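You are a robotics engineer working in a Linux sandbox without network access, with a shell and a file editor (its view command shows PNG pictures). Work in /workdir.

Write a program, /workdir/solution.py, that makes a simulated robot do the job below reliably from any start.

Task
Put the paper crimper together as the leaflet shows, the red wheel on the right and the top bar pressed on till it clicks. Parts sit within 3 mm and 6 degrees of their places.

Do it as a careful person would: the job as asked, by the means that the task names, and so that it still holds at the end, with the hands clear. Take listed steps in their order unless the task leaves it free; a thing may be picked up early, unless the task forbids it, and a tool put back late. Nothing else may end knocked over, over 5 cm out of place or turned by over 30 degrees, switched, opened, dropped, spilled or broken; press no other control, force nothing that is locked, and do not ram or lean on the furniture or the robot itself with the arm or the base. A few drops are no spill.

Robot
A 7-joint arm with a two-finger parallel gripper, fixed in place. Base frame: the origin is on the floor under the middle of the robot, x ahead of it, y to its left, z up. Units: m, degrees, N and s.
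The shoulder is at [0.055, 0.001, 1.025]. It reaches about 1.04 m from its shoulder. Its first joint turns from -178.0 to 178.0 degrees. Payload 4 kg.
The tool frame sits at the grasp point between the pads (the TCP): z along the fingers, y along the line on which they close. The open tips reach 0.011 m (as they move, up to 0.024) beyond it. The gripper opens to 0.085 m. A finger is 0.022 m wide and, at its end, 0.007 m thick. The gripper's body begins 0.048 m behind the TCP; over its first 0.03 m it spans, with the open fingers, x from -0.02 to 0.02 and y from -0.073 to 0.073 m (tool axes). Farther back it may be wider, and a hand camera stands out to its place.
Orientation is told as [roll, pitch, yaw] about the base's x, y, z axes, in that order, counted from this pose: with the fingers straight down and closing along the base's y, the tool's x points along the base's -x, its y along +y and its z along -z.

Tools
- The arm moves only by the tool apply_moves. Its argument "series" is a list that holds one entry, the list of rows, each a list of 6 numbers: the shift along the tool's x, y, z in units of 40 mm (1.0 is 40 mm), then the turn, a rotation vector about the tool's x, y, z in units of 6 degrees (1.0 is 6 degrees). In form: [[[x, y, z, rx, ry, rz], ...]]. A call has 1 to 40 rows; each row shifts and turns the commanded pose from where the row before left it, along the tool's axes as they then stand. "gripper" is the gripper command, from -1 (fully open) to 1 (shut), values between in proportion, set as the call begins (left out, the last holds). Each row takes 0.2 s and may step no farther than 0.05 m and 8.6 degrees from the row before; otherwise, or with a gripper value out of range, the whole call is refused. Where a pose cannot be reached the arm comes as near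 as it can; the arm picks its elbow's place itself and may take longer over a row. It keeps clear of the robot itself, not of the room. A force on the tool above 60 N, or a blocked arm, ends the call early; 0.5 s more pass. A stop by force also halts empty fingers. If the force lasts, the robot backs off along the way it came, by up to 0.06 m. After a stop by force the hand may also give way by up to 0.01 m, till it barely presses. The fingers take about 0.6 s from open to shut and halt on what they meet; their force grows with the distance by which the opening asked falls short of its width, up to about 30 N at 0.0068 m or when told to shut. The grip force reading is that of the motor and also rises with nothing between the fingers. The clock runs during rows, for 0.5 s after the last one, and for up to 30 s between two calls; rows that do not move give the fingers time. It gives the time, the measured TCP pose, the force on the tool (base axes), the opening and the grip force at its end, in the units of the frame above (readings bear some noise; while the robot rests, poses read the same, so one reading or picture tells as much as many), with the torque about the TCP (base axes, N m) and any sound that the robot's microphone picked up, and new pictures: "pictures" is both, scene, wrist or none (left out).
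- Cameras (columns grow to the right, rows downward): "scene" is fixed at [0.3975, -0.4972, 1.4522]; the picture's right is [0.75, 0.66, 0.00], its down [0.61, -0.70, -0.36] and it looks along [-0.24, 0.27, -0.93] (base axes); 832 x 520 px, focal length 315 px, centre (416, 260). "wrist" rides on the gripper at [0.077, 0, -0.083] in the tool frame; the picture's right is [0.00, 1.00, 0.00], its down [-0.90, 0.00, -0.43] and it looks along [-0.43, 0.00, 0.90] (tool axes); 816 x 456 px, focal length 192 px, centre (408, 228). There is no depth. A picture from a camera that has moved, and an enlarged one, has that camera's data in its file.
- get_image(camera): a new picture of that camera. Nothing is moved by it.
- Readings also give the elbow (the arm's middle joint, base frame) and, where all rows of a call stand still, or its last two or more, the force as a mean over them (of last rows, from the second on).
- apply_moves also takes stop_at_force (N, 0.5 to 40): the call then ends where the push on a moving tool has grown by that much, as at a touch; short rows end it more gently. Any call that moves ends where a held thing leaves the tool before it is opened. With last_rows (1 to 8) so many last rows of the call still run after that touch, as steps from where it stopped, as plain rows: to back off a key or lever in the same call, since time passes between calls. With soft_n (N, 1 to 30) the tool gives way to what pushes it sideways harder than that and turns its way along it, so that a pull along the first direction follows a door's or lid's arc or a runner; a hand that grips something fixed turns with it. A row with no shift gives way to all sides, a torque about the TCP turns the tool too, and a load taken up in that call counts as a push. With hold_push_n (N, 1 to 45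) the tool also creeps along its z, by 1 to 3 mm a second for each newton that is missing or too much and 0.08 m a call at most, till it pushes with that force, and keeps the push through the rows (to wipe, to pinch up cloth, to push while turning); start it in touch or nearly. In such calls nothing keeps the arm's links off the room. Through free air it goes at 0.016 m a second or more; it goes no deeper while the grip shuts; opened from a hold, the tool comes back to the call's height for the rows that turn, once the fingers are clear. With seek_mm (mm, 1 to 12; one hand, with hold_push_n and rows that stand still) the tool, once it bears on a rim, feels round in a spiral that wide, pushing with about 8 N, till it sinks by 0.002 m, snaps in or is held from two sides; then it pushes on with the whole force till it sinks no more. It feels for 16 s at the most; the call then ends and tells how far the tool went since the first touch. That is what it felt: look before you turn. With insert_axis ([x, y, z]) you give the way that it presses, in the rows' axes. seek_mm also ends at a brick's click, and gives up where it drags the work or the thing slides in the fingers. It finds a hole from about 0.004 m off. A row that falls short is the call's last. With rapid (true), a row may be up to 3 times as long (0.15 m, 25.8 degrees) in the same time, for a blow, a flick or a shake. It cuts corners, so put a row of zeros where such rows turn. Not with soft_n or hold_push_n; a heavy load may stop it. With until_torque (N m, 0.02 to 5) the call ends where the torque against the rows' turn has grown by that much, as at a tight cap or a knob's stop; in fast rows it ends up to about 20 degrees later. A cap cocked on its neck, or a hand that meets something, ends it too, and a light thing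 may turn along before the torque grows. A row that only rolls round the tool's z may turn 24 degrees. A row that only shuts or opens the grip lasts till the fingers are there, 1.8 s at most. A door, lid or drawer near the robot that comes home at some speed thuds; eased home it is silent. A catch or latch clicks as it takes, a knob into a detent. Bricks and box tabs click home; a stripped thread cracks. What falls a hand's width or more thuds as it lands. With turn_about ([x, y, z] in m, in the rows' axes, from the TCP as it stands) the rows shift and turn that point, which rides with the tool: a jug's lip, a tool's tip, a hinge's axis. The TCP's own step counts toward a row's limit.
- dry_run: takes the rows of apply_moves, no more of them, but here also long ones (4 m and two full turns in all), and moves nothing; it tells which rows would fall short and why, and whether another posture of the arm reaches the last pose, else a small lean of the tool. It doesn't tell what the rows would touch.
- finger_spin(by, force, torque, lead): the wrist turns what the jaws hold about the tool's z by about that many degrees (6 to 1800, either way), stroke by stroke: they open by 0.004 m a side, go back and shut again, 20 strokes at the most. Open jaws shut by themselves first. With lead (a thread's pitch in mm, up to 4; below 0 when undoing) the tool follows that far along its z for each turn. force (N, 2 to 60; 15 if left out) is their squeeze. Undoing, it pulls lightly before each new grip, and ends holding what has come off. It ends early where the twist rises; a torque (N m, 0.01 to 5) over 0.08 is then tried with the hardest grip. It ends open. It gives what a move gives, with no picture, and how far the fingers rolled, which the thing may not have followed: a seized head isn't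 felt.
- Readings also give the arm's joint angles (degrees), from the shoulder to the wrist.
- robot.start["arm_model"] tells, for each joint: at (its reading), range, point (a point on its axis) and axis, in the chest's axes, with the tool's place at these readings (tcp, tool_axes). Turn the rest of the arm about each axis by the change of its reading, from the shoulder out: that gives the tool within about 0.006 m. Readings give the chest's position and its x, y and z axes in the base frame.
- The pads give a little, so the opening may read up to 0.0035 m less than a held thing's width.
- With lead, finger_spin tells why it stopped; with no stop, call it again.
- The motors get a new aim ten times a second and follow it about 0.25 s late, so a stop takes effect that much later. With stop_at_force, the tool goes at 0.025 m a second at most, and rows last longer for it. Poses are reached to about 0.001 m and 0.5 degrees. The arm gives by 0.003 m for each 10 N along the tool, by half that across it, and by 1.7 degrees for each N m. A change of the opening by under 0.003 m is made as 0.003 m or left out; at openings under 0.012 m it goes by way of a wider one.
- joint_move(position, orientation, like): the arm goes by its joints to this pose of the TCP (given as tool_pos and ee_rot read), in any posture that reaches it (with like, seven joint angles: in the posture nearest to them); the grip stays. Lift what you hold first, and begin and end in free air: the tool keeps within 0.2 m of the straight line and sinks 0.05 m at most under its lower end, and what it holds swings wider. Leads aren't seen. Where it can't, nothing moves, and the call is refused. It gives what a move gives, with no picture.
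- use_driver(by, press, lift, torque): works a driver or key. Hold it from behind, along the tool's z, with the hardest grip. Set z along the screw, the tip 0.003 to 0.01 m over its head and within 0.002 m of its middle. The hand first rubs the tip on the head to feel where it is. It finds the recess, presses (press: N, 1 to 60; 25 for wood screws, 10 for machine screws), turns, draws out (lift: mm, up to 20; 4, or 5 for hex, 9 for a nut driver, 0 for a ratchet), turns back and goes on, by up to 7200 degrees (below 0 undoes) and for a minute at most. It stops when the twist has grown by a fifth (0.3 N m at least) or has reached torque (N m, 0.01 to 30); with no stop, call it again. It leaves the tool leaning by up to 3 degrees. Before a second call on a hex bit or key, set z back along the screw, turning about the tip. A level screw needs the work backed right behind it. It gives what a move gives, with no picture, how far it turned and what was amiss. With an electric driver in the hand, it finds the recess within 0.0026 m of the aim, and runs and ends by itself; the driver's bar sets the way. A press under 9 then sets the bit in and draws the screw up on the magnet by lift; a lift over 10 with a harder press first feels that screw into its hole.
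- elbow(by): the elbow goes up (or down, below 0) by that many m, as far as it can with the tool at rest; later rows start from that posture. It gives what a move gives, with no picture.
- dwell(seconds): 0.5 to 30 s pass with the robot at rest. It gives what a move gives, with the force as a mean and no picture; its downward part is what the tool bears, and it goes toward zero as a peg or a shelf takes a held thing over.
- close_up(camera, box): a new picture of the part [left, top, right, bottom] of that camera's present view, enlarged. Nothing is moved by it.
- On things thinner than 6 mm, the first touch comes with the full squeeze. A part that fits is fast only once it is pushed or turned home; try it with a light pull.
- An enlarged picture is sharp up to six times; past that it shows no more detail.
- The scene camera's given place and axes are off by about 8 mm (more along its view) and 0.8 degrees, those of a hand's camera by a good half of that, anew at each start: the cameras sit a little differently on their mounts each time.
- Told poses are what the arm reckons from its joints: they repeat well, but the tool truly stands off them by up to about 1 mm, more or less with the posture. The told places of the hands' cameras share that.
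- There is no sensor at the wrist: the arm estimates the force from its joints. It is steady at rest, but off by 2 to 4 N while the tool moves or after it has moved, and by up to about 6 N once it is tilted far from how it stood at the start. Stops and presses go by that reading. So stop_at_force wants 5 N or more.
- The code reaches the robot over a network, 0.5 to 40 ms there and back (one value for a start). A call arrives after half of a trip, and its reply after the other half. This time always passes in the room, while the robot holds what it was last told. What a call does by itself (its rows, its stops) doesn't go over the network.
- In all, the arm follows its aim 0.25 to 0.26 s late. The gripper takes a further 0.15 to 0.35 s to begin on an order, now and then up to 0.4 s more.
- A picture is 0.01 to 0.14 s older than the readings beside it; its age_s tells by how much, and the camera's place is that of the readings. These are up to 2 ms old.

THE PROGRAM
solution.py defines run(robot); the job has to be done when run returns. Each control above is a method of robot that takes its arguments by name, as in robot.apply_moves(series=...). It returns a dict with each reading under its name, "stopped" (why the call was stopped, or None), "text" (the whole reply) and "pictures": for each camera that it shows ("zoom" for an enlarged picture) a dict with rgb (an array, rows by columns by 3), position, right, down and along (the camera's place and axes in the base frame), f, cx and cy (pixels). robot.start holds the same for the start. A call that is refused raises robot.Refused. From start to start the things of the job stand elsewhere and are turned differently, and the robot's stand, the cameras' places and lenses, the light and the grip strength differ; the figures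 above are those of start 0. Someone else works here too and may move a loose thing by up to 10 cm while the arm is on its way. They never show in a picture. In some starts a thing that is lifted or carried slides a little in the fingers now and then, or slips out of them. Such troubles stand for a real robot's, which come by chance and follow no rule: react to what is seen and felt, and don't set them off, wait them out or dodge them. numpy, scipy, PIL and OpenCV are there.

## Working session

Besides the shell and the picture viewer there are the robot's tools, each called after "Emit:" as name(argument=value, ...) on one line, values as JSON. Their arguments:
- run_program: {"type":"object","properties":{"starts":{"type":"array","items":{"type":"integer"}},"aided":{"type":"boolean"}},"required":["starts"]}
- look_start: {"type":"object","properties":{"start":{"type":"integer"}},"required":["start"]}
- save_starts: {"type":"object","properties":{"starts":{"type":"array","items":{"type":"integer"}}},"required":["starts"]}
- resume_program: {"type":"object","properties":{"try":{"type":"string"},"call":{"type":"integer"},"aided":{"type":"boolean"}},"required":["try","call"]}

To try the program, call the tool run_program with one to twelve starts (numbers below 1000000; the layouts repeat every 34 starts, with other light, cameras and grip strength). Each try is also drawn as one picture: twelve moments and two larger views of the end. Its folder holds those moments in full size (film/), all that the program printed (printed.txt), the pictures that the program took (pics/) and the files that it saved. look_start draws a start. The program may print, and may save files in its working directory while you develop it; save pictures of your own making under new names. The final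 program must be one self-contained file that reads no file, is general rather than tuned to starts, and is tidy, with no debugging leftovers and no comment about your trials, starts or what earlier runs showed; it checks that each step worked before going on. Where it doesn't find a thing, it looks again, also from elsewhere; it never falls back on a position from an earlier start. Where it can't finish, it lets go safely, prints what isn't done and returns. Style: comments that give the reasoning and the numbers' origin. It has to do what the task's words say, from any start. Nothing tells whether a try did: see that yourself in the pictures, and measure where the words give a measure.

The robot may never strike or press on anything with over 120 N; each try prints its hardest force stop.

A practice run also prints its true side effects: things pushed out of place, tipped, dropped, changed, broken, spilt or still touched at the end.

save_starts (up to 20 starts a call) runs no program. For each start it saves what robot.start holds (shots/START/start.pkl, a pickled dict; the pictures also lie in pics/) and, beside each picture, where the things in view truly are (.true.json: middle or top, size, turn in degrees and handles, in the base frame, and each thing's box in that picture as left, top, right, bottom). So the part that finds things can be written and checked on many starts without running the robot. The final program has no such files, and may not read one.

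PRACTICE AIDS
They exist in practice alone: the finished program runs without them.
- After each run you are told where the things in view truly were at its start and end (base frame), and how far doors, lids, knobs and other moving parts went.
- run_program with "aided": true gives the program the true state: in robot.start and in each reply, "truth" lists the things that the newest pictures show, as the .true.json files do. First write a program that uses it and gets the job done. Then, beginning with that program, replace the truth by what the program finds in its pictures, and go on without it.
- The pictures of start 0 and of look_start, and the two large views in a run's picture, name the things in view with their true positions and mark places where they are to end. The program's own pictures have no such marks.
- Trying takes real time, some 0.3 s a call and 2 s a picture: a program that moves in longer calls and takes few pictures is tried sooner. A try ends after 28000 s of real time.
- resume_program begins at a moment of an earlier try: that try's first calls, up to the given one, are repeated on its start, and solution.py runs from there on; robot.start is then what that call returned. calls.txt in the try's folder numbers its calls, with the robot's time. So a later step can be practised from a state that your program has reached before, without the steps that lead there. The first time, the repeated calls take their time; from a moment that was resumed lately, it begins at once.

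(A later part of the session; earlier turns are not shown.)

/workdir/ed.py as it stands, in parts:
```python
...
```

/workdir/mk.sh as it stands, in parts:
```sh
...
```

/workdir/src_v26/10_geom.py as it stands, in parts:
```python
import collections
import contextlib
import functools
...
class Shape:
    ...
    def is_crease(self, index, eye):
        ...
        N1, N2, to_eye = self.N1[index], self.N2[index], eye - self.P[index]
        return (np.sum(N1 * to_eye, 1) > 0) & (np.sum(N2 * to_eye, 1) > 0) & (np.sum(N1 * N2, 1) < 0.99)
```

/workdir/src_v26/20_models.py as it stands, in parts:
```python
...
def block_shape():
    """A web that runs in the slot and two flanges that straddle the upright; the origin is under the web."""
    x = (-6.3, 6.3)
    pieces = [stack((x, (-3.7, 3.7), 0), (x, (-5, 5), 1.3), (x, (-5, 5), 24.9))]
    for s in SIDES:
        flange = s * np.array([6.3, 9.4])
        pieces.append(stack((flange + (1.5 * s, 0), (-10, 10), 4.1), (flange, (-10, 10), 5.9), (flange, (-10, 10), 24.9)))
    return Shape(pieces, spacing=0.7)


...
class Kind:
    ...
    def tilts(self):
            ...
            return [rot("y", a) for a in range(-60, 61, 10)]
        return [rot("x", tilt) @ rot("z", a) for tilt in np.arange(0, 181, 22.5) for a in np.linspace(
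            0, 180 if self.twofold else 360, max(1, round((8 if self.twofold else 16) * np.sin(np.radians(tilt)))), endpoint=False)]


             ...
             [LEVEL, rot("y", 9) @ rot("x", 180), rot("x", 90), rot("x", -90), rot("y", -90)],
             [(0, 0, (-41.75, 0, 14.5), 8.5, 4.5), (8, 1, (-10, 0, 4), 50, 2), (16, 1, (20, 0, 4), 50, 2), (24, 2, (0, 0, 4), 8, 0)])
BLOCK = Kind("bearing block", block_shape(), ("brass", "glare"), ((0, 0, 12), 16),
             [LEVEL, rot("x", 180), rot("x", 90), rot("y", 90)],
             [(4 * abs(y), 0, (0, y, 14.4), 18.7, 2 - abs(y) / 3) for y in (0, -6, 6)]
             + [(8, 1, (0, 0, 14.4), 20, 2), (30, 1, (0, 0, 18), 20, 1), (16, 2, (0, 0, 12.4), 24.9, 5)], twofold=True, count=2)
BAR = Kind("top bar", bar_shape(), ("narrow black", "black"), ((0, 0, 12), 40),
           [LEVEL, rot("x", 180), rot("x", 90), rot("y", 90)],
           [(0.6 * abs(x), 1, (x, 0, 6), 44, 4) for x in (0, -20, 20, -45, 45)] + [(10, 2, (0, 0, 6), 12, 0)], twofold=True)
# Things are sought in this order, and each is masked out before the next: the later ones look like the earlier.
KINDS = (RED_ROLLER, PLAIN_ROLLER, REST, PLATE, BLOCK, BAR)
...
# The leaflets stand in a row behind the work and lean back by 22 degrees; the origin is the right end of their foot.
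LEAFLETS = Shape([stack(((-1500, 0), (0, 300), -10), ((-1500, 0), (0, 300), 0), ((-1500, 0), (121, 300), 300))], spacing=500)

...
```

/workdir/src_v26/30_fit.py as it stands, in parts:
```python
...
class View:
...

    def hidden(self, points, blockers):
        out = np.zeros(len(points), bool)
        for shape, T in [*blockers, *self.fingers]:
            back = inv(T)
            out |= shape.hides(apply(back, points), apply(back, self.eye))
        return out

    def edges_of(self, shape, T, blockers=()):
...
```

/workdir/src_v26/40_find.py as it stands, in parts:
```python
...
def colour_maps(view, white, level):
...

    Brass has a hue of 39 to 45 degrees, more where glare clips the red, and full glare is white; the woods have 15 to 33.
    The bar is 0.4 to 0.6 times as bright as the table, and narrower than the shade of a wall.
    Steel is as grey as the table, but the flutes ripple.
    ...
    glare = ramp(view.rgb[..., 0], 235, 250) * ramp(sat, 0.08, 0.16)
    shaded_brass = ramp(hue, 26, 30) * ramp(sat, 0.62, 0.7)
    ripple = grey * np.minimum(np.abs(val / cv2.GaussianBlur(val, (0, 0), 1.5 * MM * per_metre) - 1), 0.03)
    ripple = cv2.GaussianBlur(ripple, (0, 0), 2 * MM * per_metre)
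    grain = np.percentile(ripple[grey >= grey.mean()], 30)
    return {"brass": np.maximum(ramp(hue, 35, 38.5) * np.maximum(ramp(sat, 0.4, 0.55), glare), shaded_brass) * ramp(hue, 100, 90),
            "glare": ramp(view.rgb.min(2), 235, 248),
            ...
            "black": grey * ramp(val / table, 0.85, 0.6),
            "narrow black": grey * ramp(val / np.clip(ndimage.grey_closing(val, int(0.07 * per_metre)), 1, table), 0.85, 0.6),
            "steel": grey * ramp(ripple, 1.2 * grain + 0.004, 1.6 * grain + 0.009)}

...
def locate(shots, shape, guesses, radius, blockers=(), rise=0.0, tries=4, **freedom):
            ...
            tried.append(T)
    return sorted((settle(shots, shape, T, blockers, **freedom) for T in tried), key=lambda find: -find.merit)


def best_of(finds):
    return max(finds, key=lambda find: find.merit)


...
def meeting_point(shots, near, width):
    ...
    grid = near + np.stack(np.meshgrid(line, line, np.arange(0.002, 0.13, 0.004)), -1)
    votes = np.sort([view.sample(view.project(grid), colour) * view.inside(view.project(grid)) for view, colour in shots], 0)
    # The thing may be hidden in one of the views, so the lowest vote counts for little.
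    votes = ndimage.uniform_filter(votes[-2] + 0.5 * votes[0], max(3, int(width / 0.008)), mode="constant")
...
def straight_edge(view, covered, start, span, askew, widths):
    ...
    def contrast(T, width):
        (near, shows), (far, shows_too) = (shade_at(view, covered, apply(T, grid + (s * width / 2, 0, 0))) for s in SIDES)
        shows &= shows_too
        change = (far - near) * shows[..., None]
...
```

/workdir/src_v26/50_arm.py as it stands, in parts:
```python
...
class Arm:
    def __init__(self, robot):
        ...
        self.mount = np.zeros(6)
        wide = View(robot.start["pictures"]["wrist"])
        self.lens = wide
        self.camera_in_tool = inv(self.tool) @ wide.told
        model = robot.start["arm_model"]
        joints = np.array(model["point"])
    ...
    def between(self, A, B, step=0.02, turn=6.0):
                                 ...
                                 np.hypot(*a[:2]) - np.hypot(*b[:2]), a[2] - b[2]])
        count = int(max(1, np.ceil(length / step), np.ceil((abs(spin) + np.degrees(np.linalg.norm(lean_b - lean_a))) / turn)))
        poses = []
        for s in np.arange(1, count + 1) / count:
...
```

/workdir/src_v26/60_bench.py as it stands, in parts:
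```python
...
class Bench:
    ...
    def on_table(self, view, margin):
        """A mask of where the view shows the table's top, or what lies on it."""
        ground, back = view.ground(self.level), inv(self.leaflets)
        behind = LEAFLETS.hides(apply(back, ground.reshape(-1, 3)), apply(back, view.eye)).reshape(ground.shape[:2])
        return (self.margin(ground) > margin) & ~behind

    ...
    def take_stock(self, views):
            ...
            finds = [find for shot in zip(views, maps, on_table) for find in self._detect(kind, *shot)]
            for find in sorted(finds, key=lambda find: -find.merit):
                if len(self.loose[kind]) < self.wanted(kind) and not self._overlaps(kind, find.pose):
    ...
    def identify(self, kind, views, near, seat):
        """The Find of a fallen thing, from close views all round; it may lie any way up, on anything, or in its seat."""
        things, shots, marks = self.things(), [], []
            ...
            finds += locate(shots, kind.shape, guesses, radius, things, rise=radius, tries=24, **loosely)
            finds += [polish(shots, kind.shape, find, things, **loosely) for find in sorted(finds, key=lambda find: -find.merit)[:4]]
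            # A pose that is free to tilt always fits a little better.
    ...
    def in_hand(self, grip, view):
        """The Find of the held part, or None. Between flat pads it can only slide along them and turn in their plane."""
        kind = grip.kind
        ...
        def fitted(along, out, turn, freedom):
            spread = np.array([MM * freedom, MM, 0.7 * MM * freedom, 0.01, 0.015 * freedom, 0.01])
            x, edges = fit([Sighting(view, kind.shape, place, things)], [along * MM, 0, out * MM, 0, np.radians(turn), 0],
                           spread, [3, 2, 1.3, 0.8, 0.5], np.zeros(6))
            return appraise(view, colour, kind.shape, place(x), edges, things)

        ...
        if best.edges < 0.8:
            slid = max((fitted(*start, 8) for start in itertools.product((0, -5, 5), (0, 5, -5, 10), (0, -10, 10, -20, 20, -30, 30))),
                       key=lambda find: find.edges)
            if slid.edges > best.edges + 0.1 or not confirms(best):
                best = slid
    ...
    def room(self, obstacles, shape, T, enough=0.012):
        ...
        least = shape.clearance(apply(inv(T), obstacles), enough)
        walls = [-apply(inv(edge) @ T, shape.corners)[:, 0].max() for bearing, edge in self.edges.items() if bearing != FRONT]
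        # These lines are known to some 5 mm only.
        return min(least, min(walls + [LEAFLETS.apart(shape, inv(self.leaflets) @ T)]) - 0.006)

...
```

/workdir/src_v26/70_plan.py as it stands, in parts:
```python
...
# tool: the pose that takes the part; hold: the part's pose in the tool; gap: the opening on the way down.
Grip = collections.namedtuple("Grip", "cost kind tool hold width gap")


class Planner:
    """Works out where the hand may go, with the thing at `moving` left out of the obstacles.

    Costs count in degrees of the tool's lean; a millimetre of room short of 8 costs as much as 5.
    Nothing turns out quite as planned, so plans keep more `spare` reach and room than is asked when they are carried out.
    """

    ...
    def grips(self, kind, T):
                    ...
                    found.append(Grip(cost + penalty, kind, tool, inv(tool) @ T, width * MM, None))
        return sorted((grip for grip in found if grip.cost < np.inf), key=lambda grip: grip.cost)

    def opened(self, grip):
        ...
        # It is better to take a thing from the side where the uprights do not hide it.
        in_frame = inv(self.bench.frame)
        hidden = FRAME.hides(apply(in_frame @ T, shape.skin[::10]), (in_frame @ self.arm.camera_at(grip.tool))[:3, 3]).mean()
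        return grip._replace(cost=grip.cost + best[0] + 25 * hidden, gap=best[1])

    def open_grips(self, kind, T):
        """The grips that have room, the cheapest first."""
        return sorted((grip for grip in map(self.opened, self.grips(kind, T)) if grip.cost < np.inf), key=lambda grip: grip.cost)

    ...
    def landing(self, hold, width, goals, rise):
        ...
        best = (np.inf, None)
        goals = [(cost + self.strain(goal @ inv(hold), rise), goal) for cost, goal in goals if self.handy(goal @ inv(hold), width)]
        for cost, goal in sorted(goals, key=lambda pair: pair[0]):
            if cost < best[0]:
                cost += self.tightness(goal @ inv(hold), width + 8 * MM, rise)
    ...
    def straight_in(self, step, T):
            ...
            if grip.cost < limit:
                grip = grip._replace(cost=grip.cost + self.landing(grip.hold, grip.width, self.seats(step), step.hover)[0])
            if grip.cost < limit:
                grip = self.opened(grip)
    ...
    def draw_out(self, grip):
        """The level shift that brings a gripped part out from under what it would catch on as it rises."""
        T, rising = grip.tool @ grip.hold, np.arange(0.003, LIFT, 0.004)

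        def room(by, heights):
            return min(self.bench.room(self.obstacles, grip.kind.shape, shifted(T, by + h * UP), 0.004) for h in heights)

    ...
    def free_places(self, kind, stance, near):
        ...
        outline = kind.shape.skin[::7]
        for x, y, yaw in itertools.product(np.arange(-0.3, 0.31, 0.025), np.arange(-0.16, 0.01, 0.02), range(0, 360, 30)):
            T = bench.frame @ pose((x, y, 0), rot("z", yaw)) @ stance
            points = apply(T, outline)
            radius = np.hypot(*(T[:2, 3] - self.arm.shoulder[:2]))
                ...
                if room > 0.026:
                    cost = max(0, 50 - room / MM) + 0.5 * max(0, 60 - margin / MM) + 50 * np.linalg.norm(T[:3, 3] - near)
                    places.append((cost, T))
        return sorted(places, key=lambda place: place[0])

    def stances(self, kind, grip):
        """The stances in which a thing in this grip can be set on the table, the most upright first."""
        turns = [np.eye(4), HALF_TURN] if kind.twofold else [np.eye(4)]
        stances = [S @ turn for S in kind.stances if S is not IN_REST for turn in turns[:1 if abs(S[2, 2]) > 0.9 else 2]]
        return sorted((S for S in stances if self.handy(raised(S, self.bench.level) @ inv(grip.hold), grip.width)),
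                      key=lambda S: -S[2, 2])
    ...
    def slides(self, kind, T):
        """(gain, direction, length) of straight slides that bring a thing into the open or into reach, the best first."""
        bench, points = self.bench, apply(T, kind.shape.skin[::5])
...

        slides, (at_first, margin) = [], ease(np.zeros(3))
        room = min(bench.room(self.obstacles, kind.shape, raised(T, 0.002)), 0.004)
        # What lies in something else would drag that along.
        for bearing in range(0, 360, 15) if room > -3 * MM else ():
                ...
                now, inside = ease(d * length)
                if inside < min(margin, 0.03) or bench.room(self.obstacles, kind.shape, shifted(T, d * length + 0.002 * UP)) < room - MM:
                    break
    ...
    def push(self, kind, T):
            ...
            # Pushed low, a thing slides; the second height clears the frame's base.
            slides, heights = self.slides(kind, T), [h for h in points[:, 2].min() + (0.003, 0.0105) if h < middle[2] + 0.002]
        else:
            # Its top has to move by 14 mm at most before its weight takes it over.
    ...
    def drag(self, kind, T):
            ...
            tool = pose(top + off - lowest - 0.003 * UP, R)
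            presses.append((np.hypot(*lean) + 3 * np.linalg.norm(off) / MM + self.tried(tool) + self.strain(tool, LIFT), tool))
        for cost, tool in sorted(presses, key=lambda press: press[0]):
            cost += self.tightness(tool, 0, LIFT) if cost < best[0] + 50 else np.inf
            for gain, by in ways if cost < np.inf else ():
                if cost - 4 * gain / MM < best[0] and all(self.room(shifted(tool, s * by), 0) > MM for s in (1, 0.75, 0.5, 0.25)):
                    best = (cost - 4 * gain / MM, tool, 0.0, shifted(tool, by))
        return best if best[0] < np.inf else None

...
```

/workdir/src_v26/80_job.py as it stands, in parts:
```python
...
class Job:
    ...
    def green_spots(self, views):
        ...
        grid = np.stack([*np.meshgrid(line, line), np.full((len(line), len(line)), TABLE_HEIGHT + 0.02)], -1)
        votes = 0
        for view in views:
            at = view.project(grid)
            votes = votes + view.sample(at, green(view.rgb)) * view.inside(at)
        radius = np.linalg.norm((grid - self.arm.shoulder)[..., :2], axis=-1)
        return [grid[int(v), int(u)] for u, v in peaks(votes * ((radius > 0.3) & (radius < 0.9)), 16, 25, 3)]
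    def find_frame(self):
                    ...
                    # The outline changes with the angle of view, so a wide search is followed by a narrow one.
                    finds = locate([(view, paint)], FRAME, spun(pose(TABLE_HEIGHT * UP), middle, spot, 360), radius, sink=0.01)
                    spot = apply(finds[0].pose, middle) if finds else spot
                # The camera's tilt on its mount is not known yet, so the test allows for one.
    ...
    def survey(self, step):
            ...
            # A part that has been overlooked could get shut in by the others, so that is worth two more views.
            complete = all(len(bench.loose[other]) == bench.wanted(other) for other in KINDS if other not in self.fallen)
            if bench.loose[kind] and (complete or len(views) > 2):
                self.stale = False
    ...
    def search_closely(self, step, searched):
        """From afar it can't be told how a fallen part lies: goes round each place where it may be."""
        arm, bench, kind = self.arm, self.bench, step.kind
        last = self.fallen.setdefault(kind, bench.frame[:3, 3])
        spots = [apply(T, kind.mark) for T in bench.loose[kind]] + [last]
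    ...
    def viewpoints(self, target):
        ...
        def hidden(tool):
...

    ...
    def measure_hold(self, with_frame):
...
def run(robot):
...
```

```bash
cd /workdir && python - <<'EOF'
from ed import F
f=F('10')
f.r('import collections\n','''"""Puts the paper crimper together as its leaflet shows.

The hand's camera finds the frame and the parts by fitting their shapes to the edges in its pictures. In the leaflet's
order, each part is then gripped, measured in the fingers, lowered till it touches, and looked at in its seat; the
top bar is pressed till it clicks. A part that has been moved, or has slipped out, is sought anew and set upright.

The file goes from the bottom up: poses, shapes, fitting, finding, the arm, the table, planning, the job.
"""

import collections
''')
f=F('20')
f.r('''        pieces.append(stack((flange + (1.5 * s, 0), (-10, 10), 4.1), (flange, (-10, 10), 5.9), (flange, (-10, 10), 24.9)))
''','''        pieces.append(stack((flange + (1.5 * s, 0), y, 4.1), (flange, y, 5.9), (flange, y, 24.9)))
''')
f.r('''    x = (-6.3, 6.3)
''','''    x, y = (-6.3, 6.3), (-10, 10)
''')
f.r('''        return [rot("x", tilt) @ rot("z", a) for tilt in np.arange(0, 181, 22.5) for a in np.linspace(
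            0, 180 if self.twofold else 360, max(1, round((8 if self.twofold else 16) * np.sin(np.radians(tilt)))), endpoint=False)]
''','''        turn, tilts = 180 if self.twofold else 360, []
        for tilt in np.arange(0, 181, 22.5):
            count = max(1, round(turn / 22.5 * np.sin(np.radians(tilt))))
            tilts += [rot("x", tilt) @ rot("z", a) for a in np.linspace(0, turn, count, endpoint=False)]
        return tilts
''')
f.r('''(8, 1, (-10, 0, 4), 50, 2), (16, 1, (20, 0, 4), 50, 2), (24, 2, (0, 0, 4), 8, 0)])''','''(8, 1, (-10, 0, 4), 50, 2), (16, 1, (20, 0, 4), 50, 2),
              (24, 2, (0, 0, 4), 8, 0)])''')
f.r('''24.9, 5)], twofold=True, count=2)''','''24.9, 5)],
             twofold=True, count=2)''')
f.r('''12, 0)], twofold=True)''','''12, 0)],
           twofold=True)''')
f.r('''LEAFLETS = Shape([stack(((-1500, 0), (0, 300), -10), ((-1500, 0), (0, 300), 0), ((-1500, 0), (121, 300), 300))], spacing=500)''',
'''LEAFLETS = Shape([stack(*[((-1500, 0), (y, 300), z) for y, z in ((0, -10), (0, 0), (121, 300))])], spacing=500)''')
f=F('40')
f.r('''    Brass has a hue of 39 to 45 degrees, more where glare clips the red, and full glare is white; the woods have 15 to 33.
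''','''    Brass has a hue of 39 to 45 degrees, more where glare clips the red; full glare is white. The woods have 15 to 33.
''')
f.r('''    shaded_brass = ramp(hue, 26, 30) * ramp(sat, 0.62, 0.7)
''','''    lit_brass = ramp(hue, 35, 38.5) * np.maximum(ramp(sat, 0.4, 0.55), glare)
    shaded_brass = ramp(hue, 26, 30) * ramp(sat, 0.62, 0.7)
    surroundings = np.clip(ndimage.grey_closing(val, int(0.07 * per_metre)), 1, table)
''')
f.r('''np.maximum(ramp(hue, 35, 38.5) * np.maximum(ramp(sat, 0.4, 0.55), glare), shaded_brass)''','np.maximum(lit_brass, shaded_brass)')
f.r('''ramp(val / np.clip(ndimage.grey_closing(val, int(0.07 * per_metre)), 1, table), 0.85, 0.6)''','ramp(val / surroundings, 0.85, 0.6)')
f.r('''    votes = np.sort([view.sample(view.project(grid), colour) * view.inside(view.project(grid)) for view, colour in shots], 0)
''','''    votes = np.sort([view.read(colour, grid) for view, colour in shots], 0)
''')
f.r('''        (near, shows), (far, shows_too) = (shade_at(view, covered, apply(T, grid + (s * width / 2, 0, 0))) for s in SIDES)
''','''        near, shows = shade_at(view, covered, apply(T, grid - (width / 2, 0, 0)))
        far, shows_too = shade_at(view, covered, apply(T, grid + (width / 2, 0, 0)))
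''')
f.r('''    return sorted((settle(shots, shape, T, blockers, **freedom) for T in tried), key=lambda find: -find.merit)


def best_of(finds):
    return max(finds, key=lambda find: find.merit)
''','''    return best_first(settle(shots, shape, T, blockers, **freedom) for T in tried)


def best_first(finds):
    return sorted(finds, key=lambda find: -find.merit)


def best_of(finds):
    return best_first(finds)[0]
''')
f=F('30')
f.r('''    def hidden(self, points, blockers):
        out = np.zeros(len(points), bool)
        for shape, T in [*blockers, *self.fingers]:
            back = inv(T)
            out |= shape.hides(apply(back, points), apply(back, self.eye))
        return out
''','''    def read(self, image, points):
        """What a map of this view holds at points in space; 0 for those out of view."""
        at = self.project(points)
        return self.sample(at, image) * self.inside(at)

    def hidden(self, points, blockers):
        return hidden_by([*blockers, *self.fingers], points, self.eye)
''')
f=F('10')
f.r('''np.sum(N1 * N2, 1) < 0.99)
''','''np.sum(N1 * N2, 1) < 0.99)


def hidden_by(things, points, eye):
    """Which of the points lie behind any of the (shape, pose) pairs, seen from the eye."""
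    hidden = np.zeros(len(points), bool)
    for shape, T in things:
        back = inv(T)
        hidden |= shape.hides(apply(back, points), apply(back, eye))
    return hidden
''')
f=F('50')
f.r('''        count = int(max(1, np.ceil(length / step), np.ceil((abs(spin) + np.degrees(np.linalg.norm(lean_b - lean_a))) / turn)))
''','''        angle = abs(spin) + np.degrees(np.linalg.norm(lean_b - lean_a))
        count = int(np.ceil(max(1, length / step, angle / turn)))
''')
f.r('''        wide = View(robot.start["pictures"]["wrist"])
        self.lens = wide
        self.camera_in_tool = inv(self.tool) @ wide.told
''','''        self.lens = View(robot.start["pictures"]["wrist"])
        self.camera_in_tool = inv(self.tool) @ self.lens.told
''')
f=F('60')
f.r('''"""The Find of a fallen thing, from close views all round; it may lie any way up, on anything, or in its seat."""''',
    '''"""The Find of a fallen thing in close views all round; it may lie any way up, on anything, or in its seat."""''')
f.r('''for find in sorted(finds, key=lambda find: -find.merit)[:4]]''','for find in best_first(finds)[:4]]')
f.r('''for find in sorted(finds, key=lambda find: -find.merit):''','for find in best_first(finds):')
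f.r('''"""The Find of the held part, or None. Between flat pads it can only slide along them and turn in their plane."""''',
    '''"""The Find of the held part, or None. Between flat pads it can only slide and turn in their plane."""''')
f.r('''            x, edges = fit([Sighting(view, kind.shape, place, things)], [along * MM, 0, out * MM, 0, np.radians(turn), 0],
                           spread, [3, 2, 1.3, 0.8, 0.5], np.zeros(6))
''','''            x = [along * MM, 0, out * MM, 0, np.radians(turn), 0]
            x, edges = fit([Sighting(view, kind.shape, place, things)], x, spread, [3, 2, 1.3, 0.8, 0.5], np.zeros(6))
''')
f.r('''            slid = max((fitted(*start, 8) for start in itertools.product((0, -5, 5), (0, 5, -5, 10), (0, -10, 10, -20, 20, -30, 30))),
                       key=lambda find: find.edges)
''','''            slides = itertools.product((0, -5, 5), (0, 5, -5, 10), (0, -10, 10, -20, 20, -30, 30))
            slid = max((fitted(*slide, 8) for slide in slides), key=lambda find: find.edges)
''')
f.r('''        walls = [-apply(inv(edge) @ T, shape.corners)[:, 0].max() for bearing, edge in self.edges.items() if bearing != FRONT]
''','''        walls = [-apply(inv(edge) @ T, shape.corners)[:, 0].max()
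                 for bearing, edge in self.edges.items() if bearing != FRONT]
''')
f.r('''        ground, back = view.ground(self.level), inv(self.leaflets)
        behind = LEAFLETS.hides(apply(back, ground.reshape(-1, 3)), apply(back, view.eye)).reshape(ground.shape[:2])
''','''        ground = view.ground(self.level)
        behind = hidden_by([(LEAFLETS, self.leaflets)], ground.reshape(-1, 3), view.eye).reshape(ground.shape[:2])
''')
f=F('70')
f.r('''    Nothing turns out quite as planned, so plans keep more `spare` reach and room than is asked when they are carried out.
''','''    Nothing turns out quite as planned, so plans keep more `spare` reach and room than is needed to carry them out.
''')
f.r('''        in_frame = inv(self.bench.frame)
        hidden = FRAME.hides(apply(in_frame @ T, shape.skin[::10]), (in_frame @ self.arm.camera_at(grip.tool))[:3, 3]).mean()
''','''        eye = self.arm.camera_at(grip.tool)[:3, 3]
        hidden = hidden_by([(FRAME, self.bench.frame)], apply(T, shape.skin[::10]), eye).mean()
''')
f.r('''Grip = collections.namedtuple("Grip", "cost kind tool hold width gap")
''','''Grip = collections.namedtuple("Grip", "cost kind tool hold width gap")


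def cheapest_first(grips):
    """Leaves out the grips that can't be made, whose cost is endless."""
    return sorted((grip for grip in grips if grip.cost < np.inf), key=lambda grip: grip.cost)
''')
f.s=f.s.replace('return sorted((grip for grip in found if grip.cost < np.inf), key=lambda grip: grip.cost)','return cheapest_first(found)')
f.r('return sorted((grip for grip in map(self.opened, self.grips(kind, T)) if grip.cost < np.inf), key=lambda grip: grip.cost)','return cheapest_first(map(self.opened, self.grips(kind, T)))')
f.r('''        goals = [(cost + self.strain(goal @ inv(hold), rise), goal) for cost, goal in goals if self.handy(goal @ inv(hold), width)]
''','''        goals = [(cost + self.strain(goal @ inv(hold), rise), goal)
                 for cost, goal in goals if self.handy(goal @ inv(hold), width)]
''')
f.r('''                grip = grip._replace(cost=grip.cost + self.landing(grip.hold, grip.width, self.seats(step), step.hover)[0])
''','''                cost, _ = self.landing(grip.hold, grip.width, self.seats(step), step.hover)
                grip = grip._replace(cost=grip.cost + cost)
''')
f.r('''        T, rising = grip.tool @ grip.hold, np.arange(0.003, LIFT, 0.004)
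''','''        T, shape, rising = grip.tool @ grip.hold, grip.kind.shape, np.arange(0.003, LIFT, 0.004)
''')
f.r('self.bench.room(self.obstacles, grip.kind.shape, shifted(T, by + h * UP), 0.004)','self.bench.room(self.obstacles, shape, shifted(T, by + h * UP), 0.004)')
f.r('''        for x, y, yaw in itertools.product(np.arange(-0.3, 0.31, 0.025), np.arange(-0.16, 0.01, 0.02), range(0, 360, 30)):
            T = bench.frame @ pose((x, y, 0), rot("z", yaw)) @ stance
''','''        for x, y, yaw in itertools.product(range(-300, 301, 25), range(-160, 1, 20), range(0, 360, 30)):
            T = bench.frame @ pose((x * MM, y * MM, 0), rot("z", yaw)) @ stance
''')
f.r('''                    cost = max(0, 50 - room / MM) + 0.5 * max(0, 60 - margin / MM) + 50 * np.linalg.norm(T[:3, 3] - near)
                    places.append((cost, T))
''','''                    cramped = max(0, 50 - room / MM) + 0.5 * max(0, 60 - margin / MM)
                    places.append((cramped + 50 * np.linalg.norm(T[:3, 3] - near), T))
''')
f.r('''        turns = [np.eye(4), HALF_TURN] if kind.twofold else [np.eye(4)]
        stances = [S @ turn for S in kind.stances if S is not IN_REST for turn in turns[:1 if abs(S[2, 2]) > 0.9 else 2]]
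''','''        stances = [S for S in kind.stances if S is not IN_REST]
        # On its side, a twofold thing may as well lie on the opposite one.
        stances += [S @ HALF_TURN for S in stances if kind.twofold and abs(S[2, 2]) <= 0.9]
''')
f.r('''"""(gain, direction, length) of straight slides that bring a thing into the open or into reach, the best first."""''',
    '''"""(gain, direction, length) of straight slides that take a thing into the open or in reach, the best first."""''')
f.r('''        slides, (at_first, margin) = [], ease(np.zeros(3))
        room = min(bench.room(self.obstacles, kind.shape, raised(T, 0.002)), 0.004)
''','''        def room_at(by):
            return bench.room(self.obstacles, kind.shape, shifted(T, by + 0.002 * UP))

        slides, (at_first, margin), room = [], ease(np.zeros(3)), min(room_at(0), 0.004)
''')
f.r('''bench.room(self.obstacles, kind.shape, shifted(T, d * length + 0.002 * UP)) < room - MM:''','room_at(d * length) < room - MM:')
f.r('''            slides, heights = self.slides(kind, T), [h for h in points[:, 2].min() + (0.003, 0.0105) if h < middle[2] + 0.002]
''','''            heights = [h for h in points[:, 2].min() + (0.003, 0.0105) if h < middle[2] + 0.002]
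            slides = self.slides(kind, T)
''')
f.r('''            presses.append((np.hypot(*lean) + 3 * np.linalg.norm(off) / MM + self.tried(tool) + self.strain(tool, LIFT), tool))
''','''            cost = np.hypot(*lean) + 3 * np.linalg.norm(off) / MM + self.tried(tool) + self.strain(tool, LIFT)
            presses.append((cost, tool))
''')
f.r('''                if cost - 4 * gain / MM < best[0] and all(self.room(shifted(tool, s * by), 0) > MM for s in (1, 0.75, 0.5, 0.25)):
                    best = (cost - 4 * gain / MM, tool, 0.0, shifted(tool, by))
''','''                total = cost - 4 * gain / MM
                if total < best[0] and all(self.room(shifted(tool, s * by), 0) > MM for s in (1, 0.75, 0.5, 0.25)):
                    best = (total, tool, 0.0, shifted(tool, by))
''')
f=F('80')
f.r('''        votes = 0
        for view in views:
            at = view.project(grid)
            votes = votes + view.sample(at, green(view.rgb)) * view.inside(at)
''','''        votes = sum(view.read(green(view.rgb), grid) for view in views)
''')
f.r('''                    finds = locate([(view, paint)], FRAME, spun(pose(TABLE_HEIGHT * UP), middle, spot, 360), radius, sink=0.01)
''','''                    guesses = spun(pose(TABLE_HEIGHT * UP), middle, spot, 360)
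                    finds = locate([(view, paint)], FRAME, guesses, radius, sink=0.01)
''')
f.r('''            complete = all(len(bench.loose[other]) == bench.wanted(other) for other in KINDS if other not in self.fallen)
''','''            complete = all(len(bench.loose[other]) == bench.wanted(other) or other in self.fallen for other in KINDS)
''')
f.r('''            return sum(shape.hides(apply(inv(T), points), (inv(T) @ arm.camera_at(tool))[:3, 3]).sum() for shape, T in work)
''','''            return hidden_by(work, points, arm.camera_at(tool)[:3, 3]).sum()
''')
f.r('''            frame, edges = fit_lying([view], FRAME, bench.frame, [1.5, 1, 0.7, 0.5], others, slide=MM, spin=0.2, sink=0.3 * MM)
''','''            frame, edges = fit_lying([view], FRAME, bench.frame, [1.5, 1, 0.7, 0.5], others,
                                     slide=MM, spin=0.2, sink=0.3 * MM)
''')
f.r('''            # Short rows, since the stop comes a quarter of a second late; arm and stand give by up to 0.7 mm for each N.
''','''            # Short rows, since the stop comes a quarter of a second late; arm and stand give by up to 0.7 mm per N.
''')
f.r('''        grip, T = min(plans, key=lambda plan: plan[0].cost + 200 * distance(plan[1], bench.frame @ step.seat) if plan[0] else np.inf)
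''','''        seat = bench.frame @ step.seat
        grip, T = min(plans, key=lambda plan: plan[0].cost + 200 * distance(plan[1], seat) if plan[0] else np.inf)
''')
f.r("        arm, bench, kind = self.arm, self.bench, step.kind\n        last =","        bench, kind = self.bench, step.kind\n        last =")
f.r("        arm, bench, kind = self.arm, self.bench, step.kind\n        if self.stale","        bench, kind = self.bench, step.kind\n        if self.stale")
f.r('''"""Brings the fingertips down behind the thing lying at T, and pushes it along."""''','''"""Brings the fingertips down behind the thing lying at T, or onto it, and moves it along."""''')
f.r('''            except Setback as setback:
''','''            except (Setback, ValueError) as setback:
                # A picture with nothing of use in it leaves a fit without data, which numpy tells by a ValueError.
''')
f.r("except (GiveUp, Setback, robot.Refused) as why:","except (GiveUp, Setback, ValueError, robot.Refused) as why:")
EOF
awk 'length>120 {print FILENAME":"FNR": "$0}' src/[1-8]*.py; sh mk.sh; export OMP_NUM_THREADS=1; (python t24.py runs/023_start2/k32_ident.pkl & timeout 400 python t14.py 3 2 16 0.3; wait) | cut -c1-400; cat t25.py | head -20
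```

```text
2298 solution.py
3 1 [-74.9 51.6 24.9|180.0 0.0 40.9] ['rough'] [-74.9 51.6 24.9|180.0 0.0 40.9] 17s
4 3 [66.1 -50.0 17.6|-158.1 90.0 0.0] ['rough'] [66.1 -50.0 17.6|-158.1 90.0 0.0] 26s
0 3 [-38.0 -47.0 17.6|-146.0 90.0 0.0] ['rough'] [-38.0 -47.0 17.6|-146.0 90.0 0.0] 31s
023_start2/k32_ident.pkl [0.64 0.94 0.97] [-27.8 -24.3 17.5|132.2 89.4 139.8] - push None fish None drag (87, '[-10.9 -31.2 47.1|-30.0 0.0 -120.0]', '[3.0 -39.2 47.1|-150.0 0.0 60.0]') 40s 48s
2 1 [-46.3 -47.6 33.1|180.0 0.0 90.1] ['rough'] [-46.3 -47.6 33.1|180.0 0.0 90.1] 24s
11 2 [6.8 -40.2 18.2|90.0 0.0 170.2] ['rough'] [6.8 -40.2 18.2|90.0 0.0 170.2] 35s
5 2 [-35.5 -41.1 18.2|90.0 0.0 168.4] ['rough'] [-35.5 -41.1 18.2|90.0 0.0 168.4] 20s
bearing block [((0, 'aside in'), 2), ((0, 'in'), 5), ((1, 'aside aside in'), 1), ((1, 'rough'), 2), ((2, 'aside aside in'), 1), ((2, 'aside in'), 1), ((2, 'rough'), 2), ((3, 'rough'), 2)]
exec(open('dev.py').read())
for run in sys.argv[1:]:
    fs=sorted(glob.glob(run+'/k*stock*'))
    if not fs: continue
    d=load(fs[0]);b=d['bench'];old=b.loose;b.take_stock(d['v']);bad=[]
    for k in KINDS:
        if len(old[k])!=len(b.loose[k]) or any(min(distance(T,U) for U in old[k])>0.003 for T in b.loose[k]): bad.append((k.name,[rel(b,T) for T in old[k]],[rel(b,T) for T in b.loose[k]]))
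    print(run[5:],bad or 'same',flush=True)
```

```bash
cd /workdir; cat src/[1-8]*.py > solution.py; python -m py_compile solution.py; wc solution.py; OMP_NUM_THREADS=1 timeout 500 python t25.py runs/026_start4[6-9]
```

```text
  2203  14858 116065 solution.py
026_start46 same
026_start47 same
026_start48 same
026_start49 same
```

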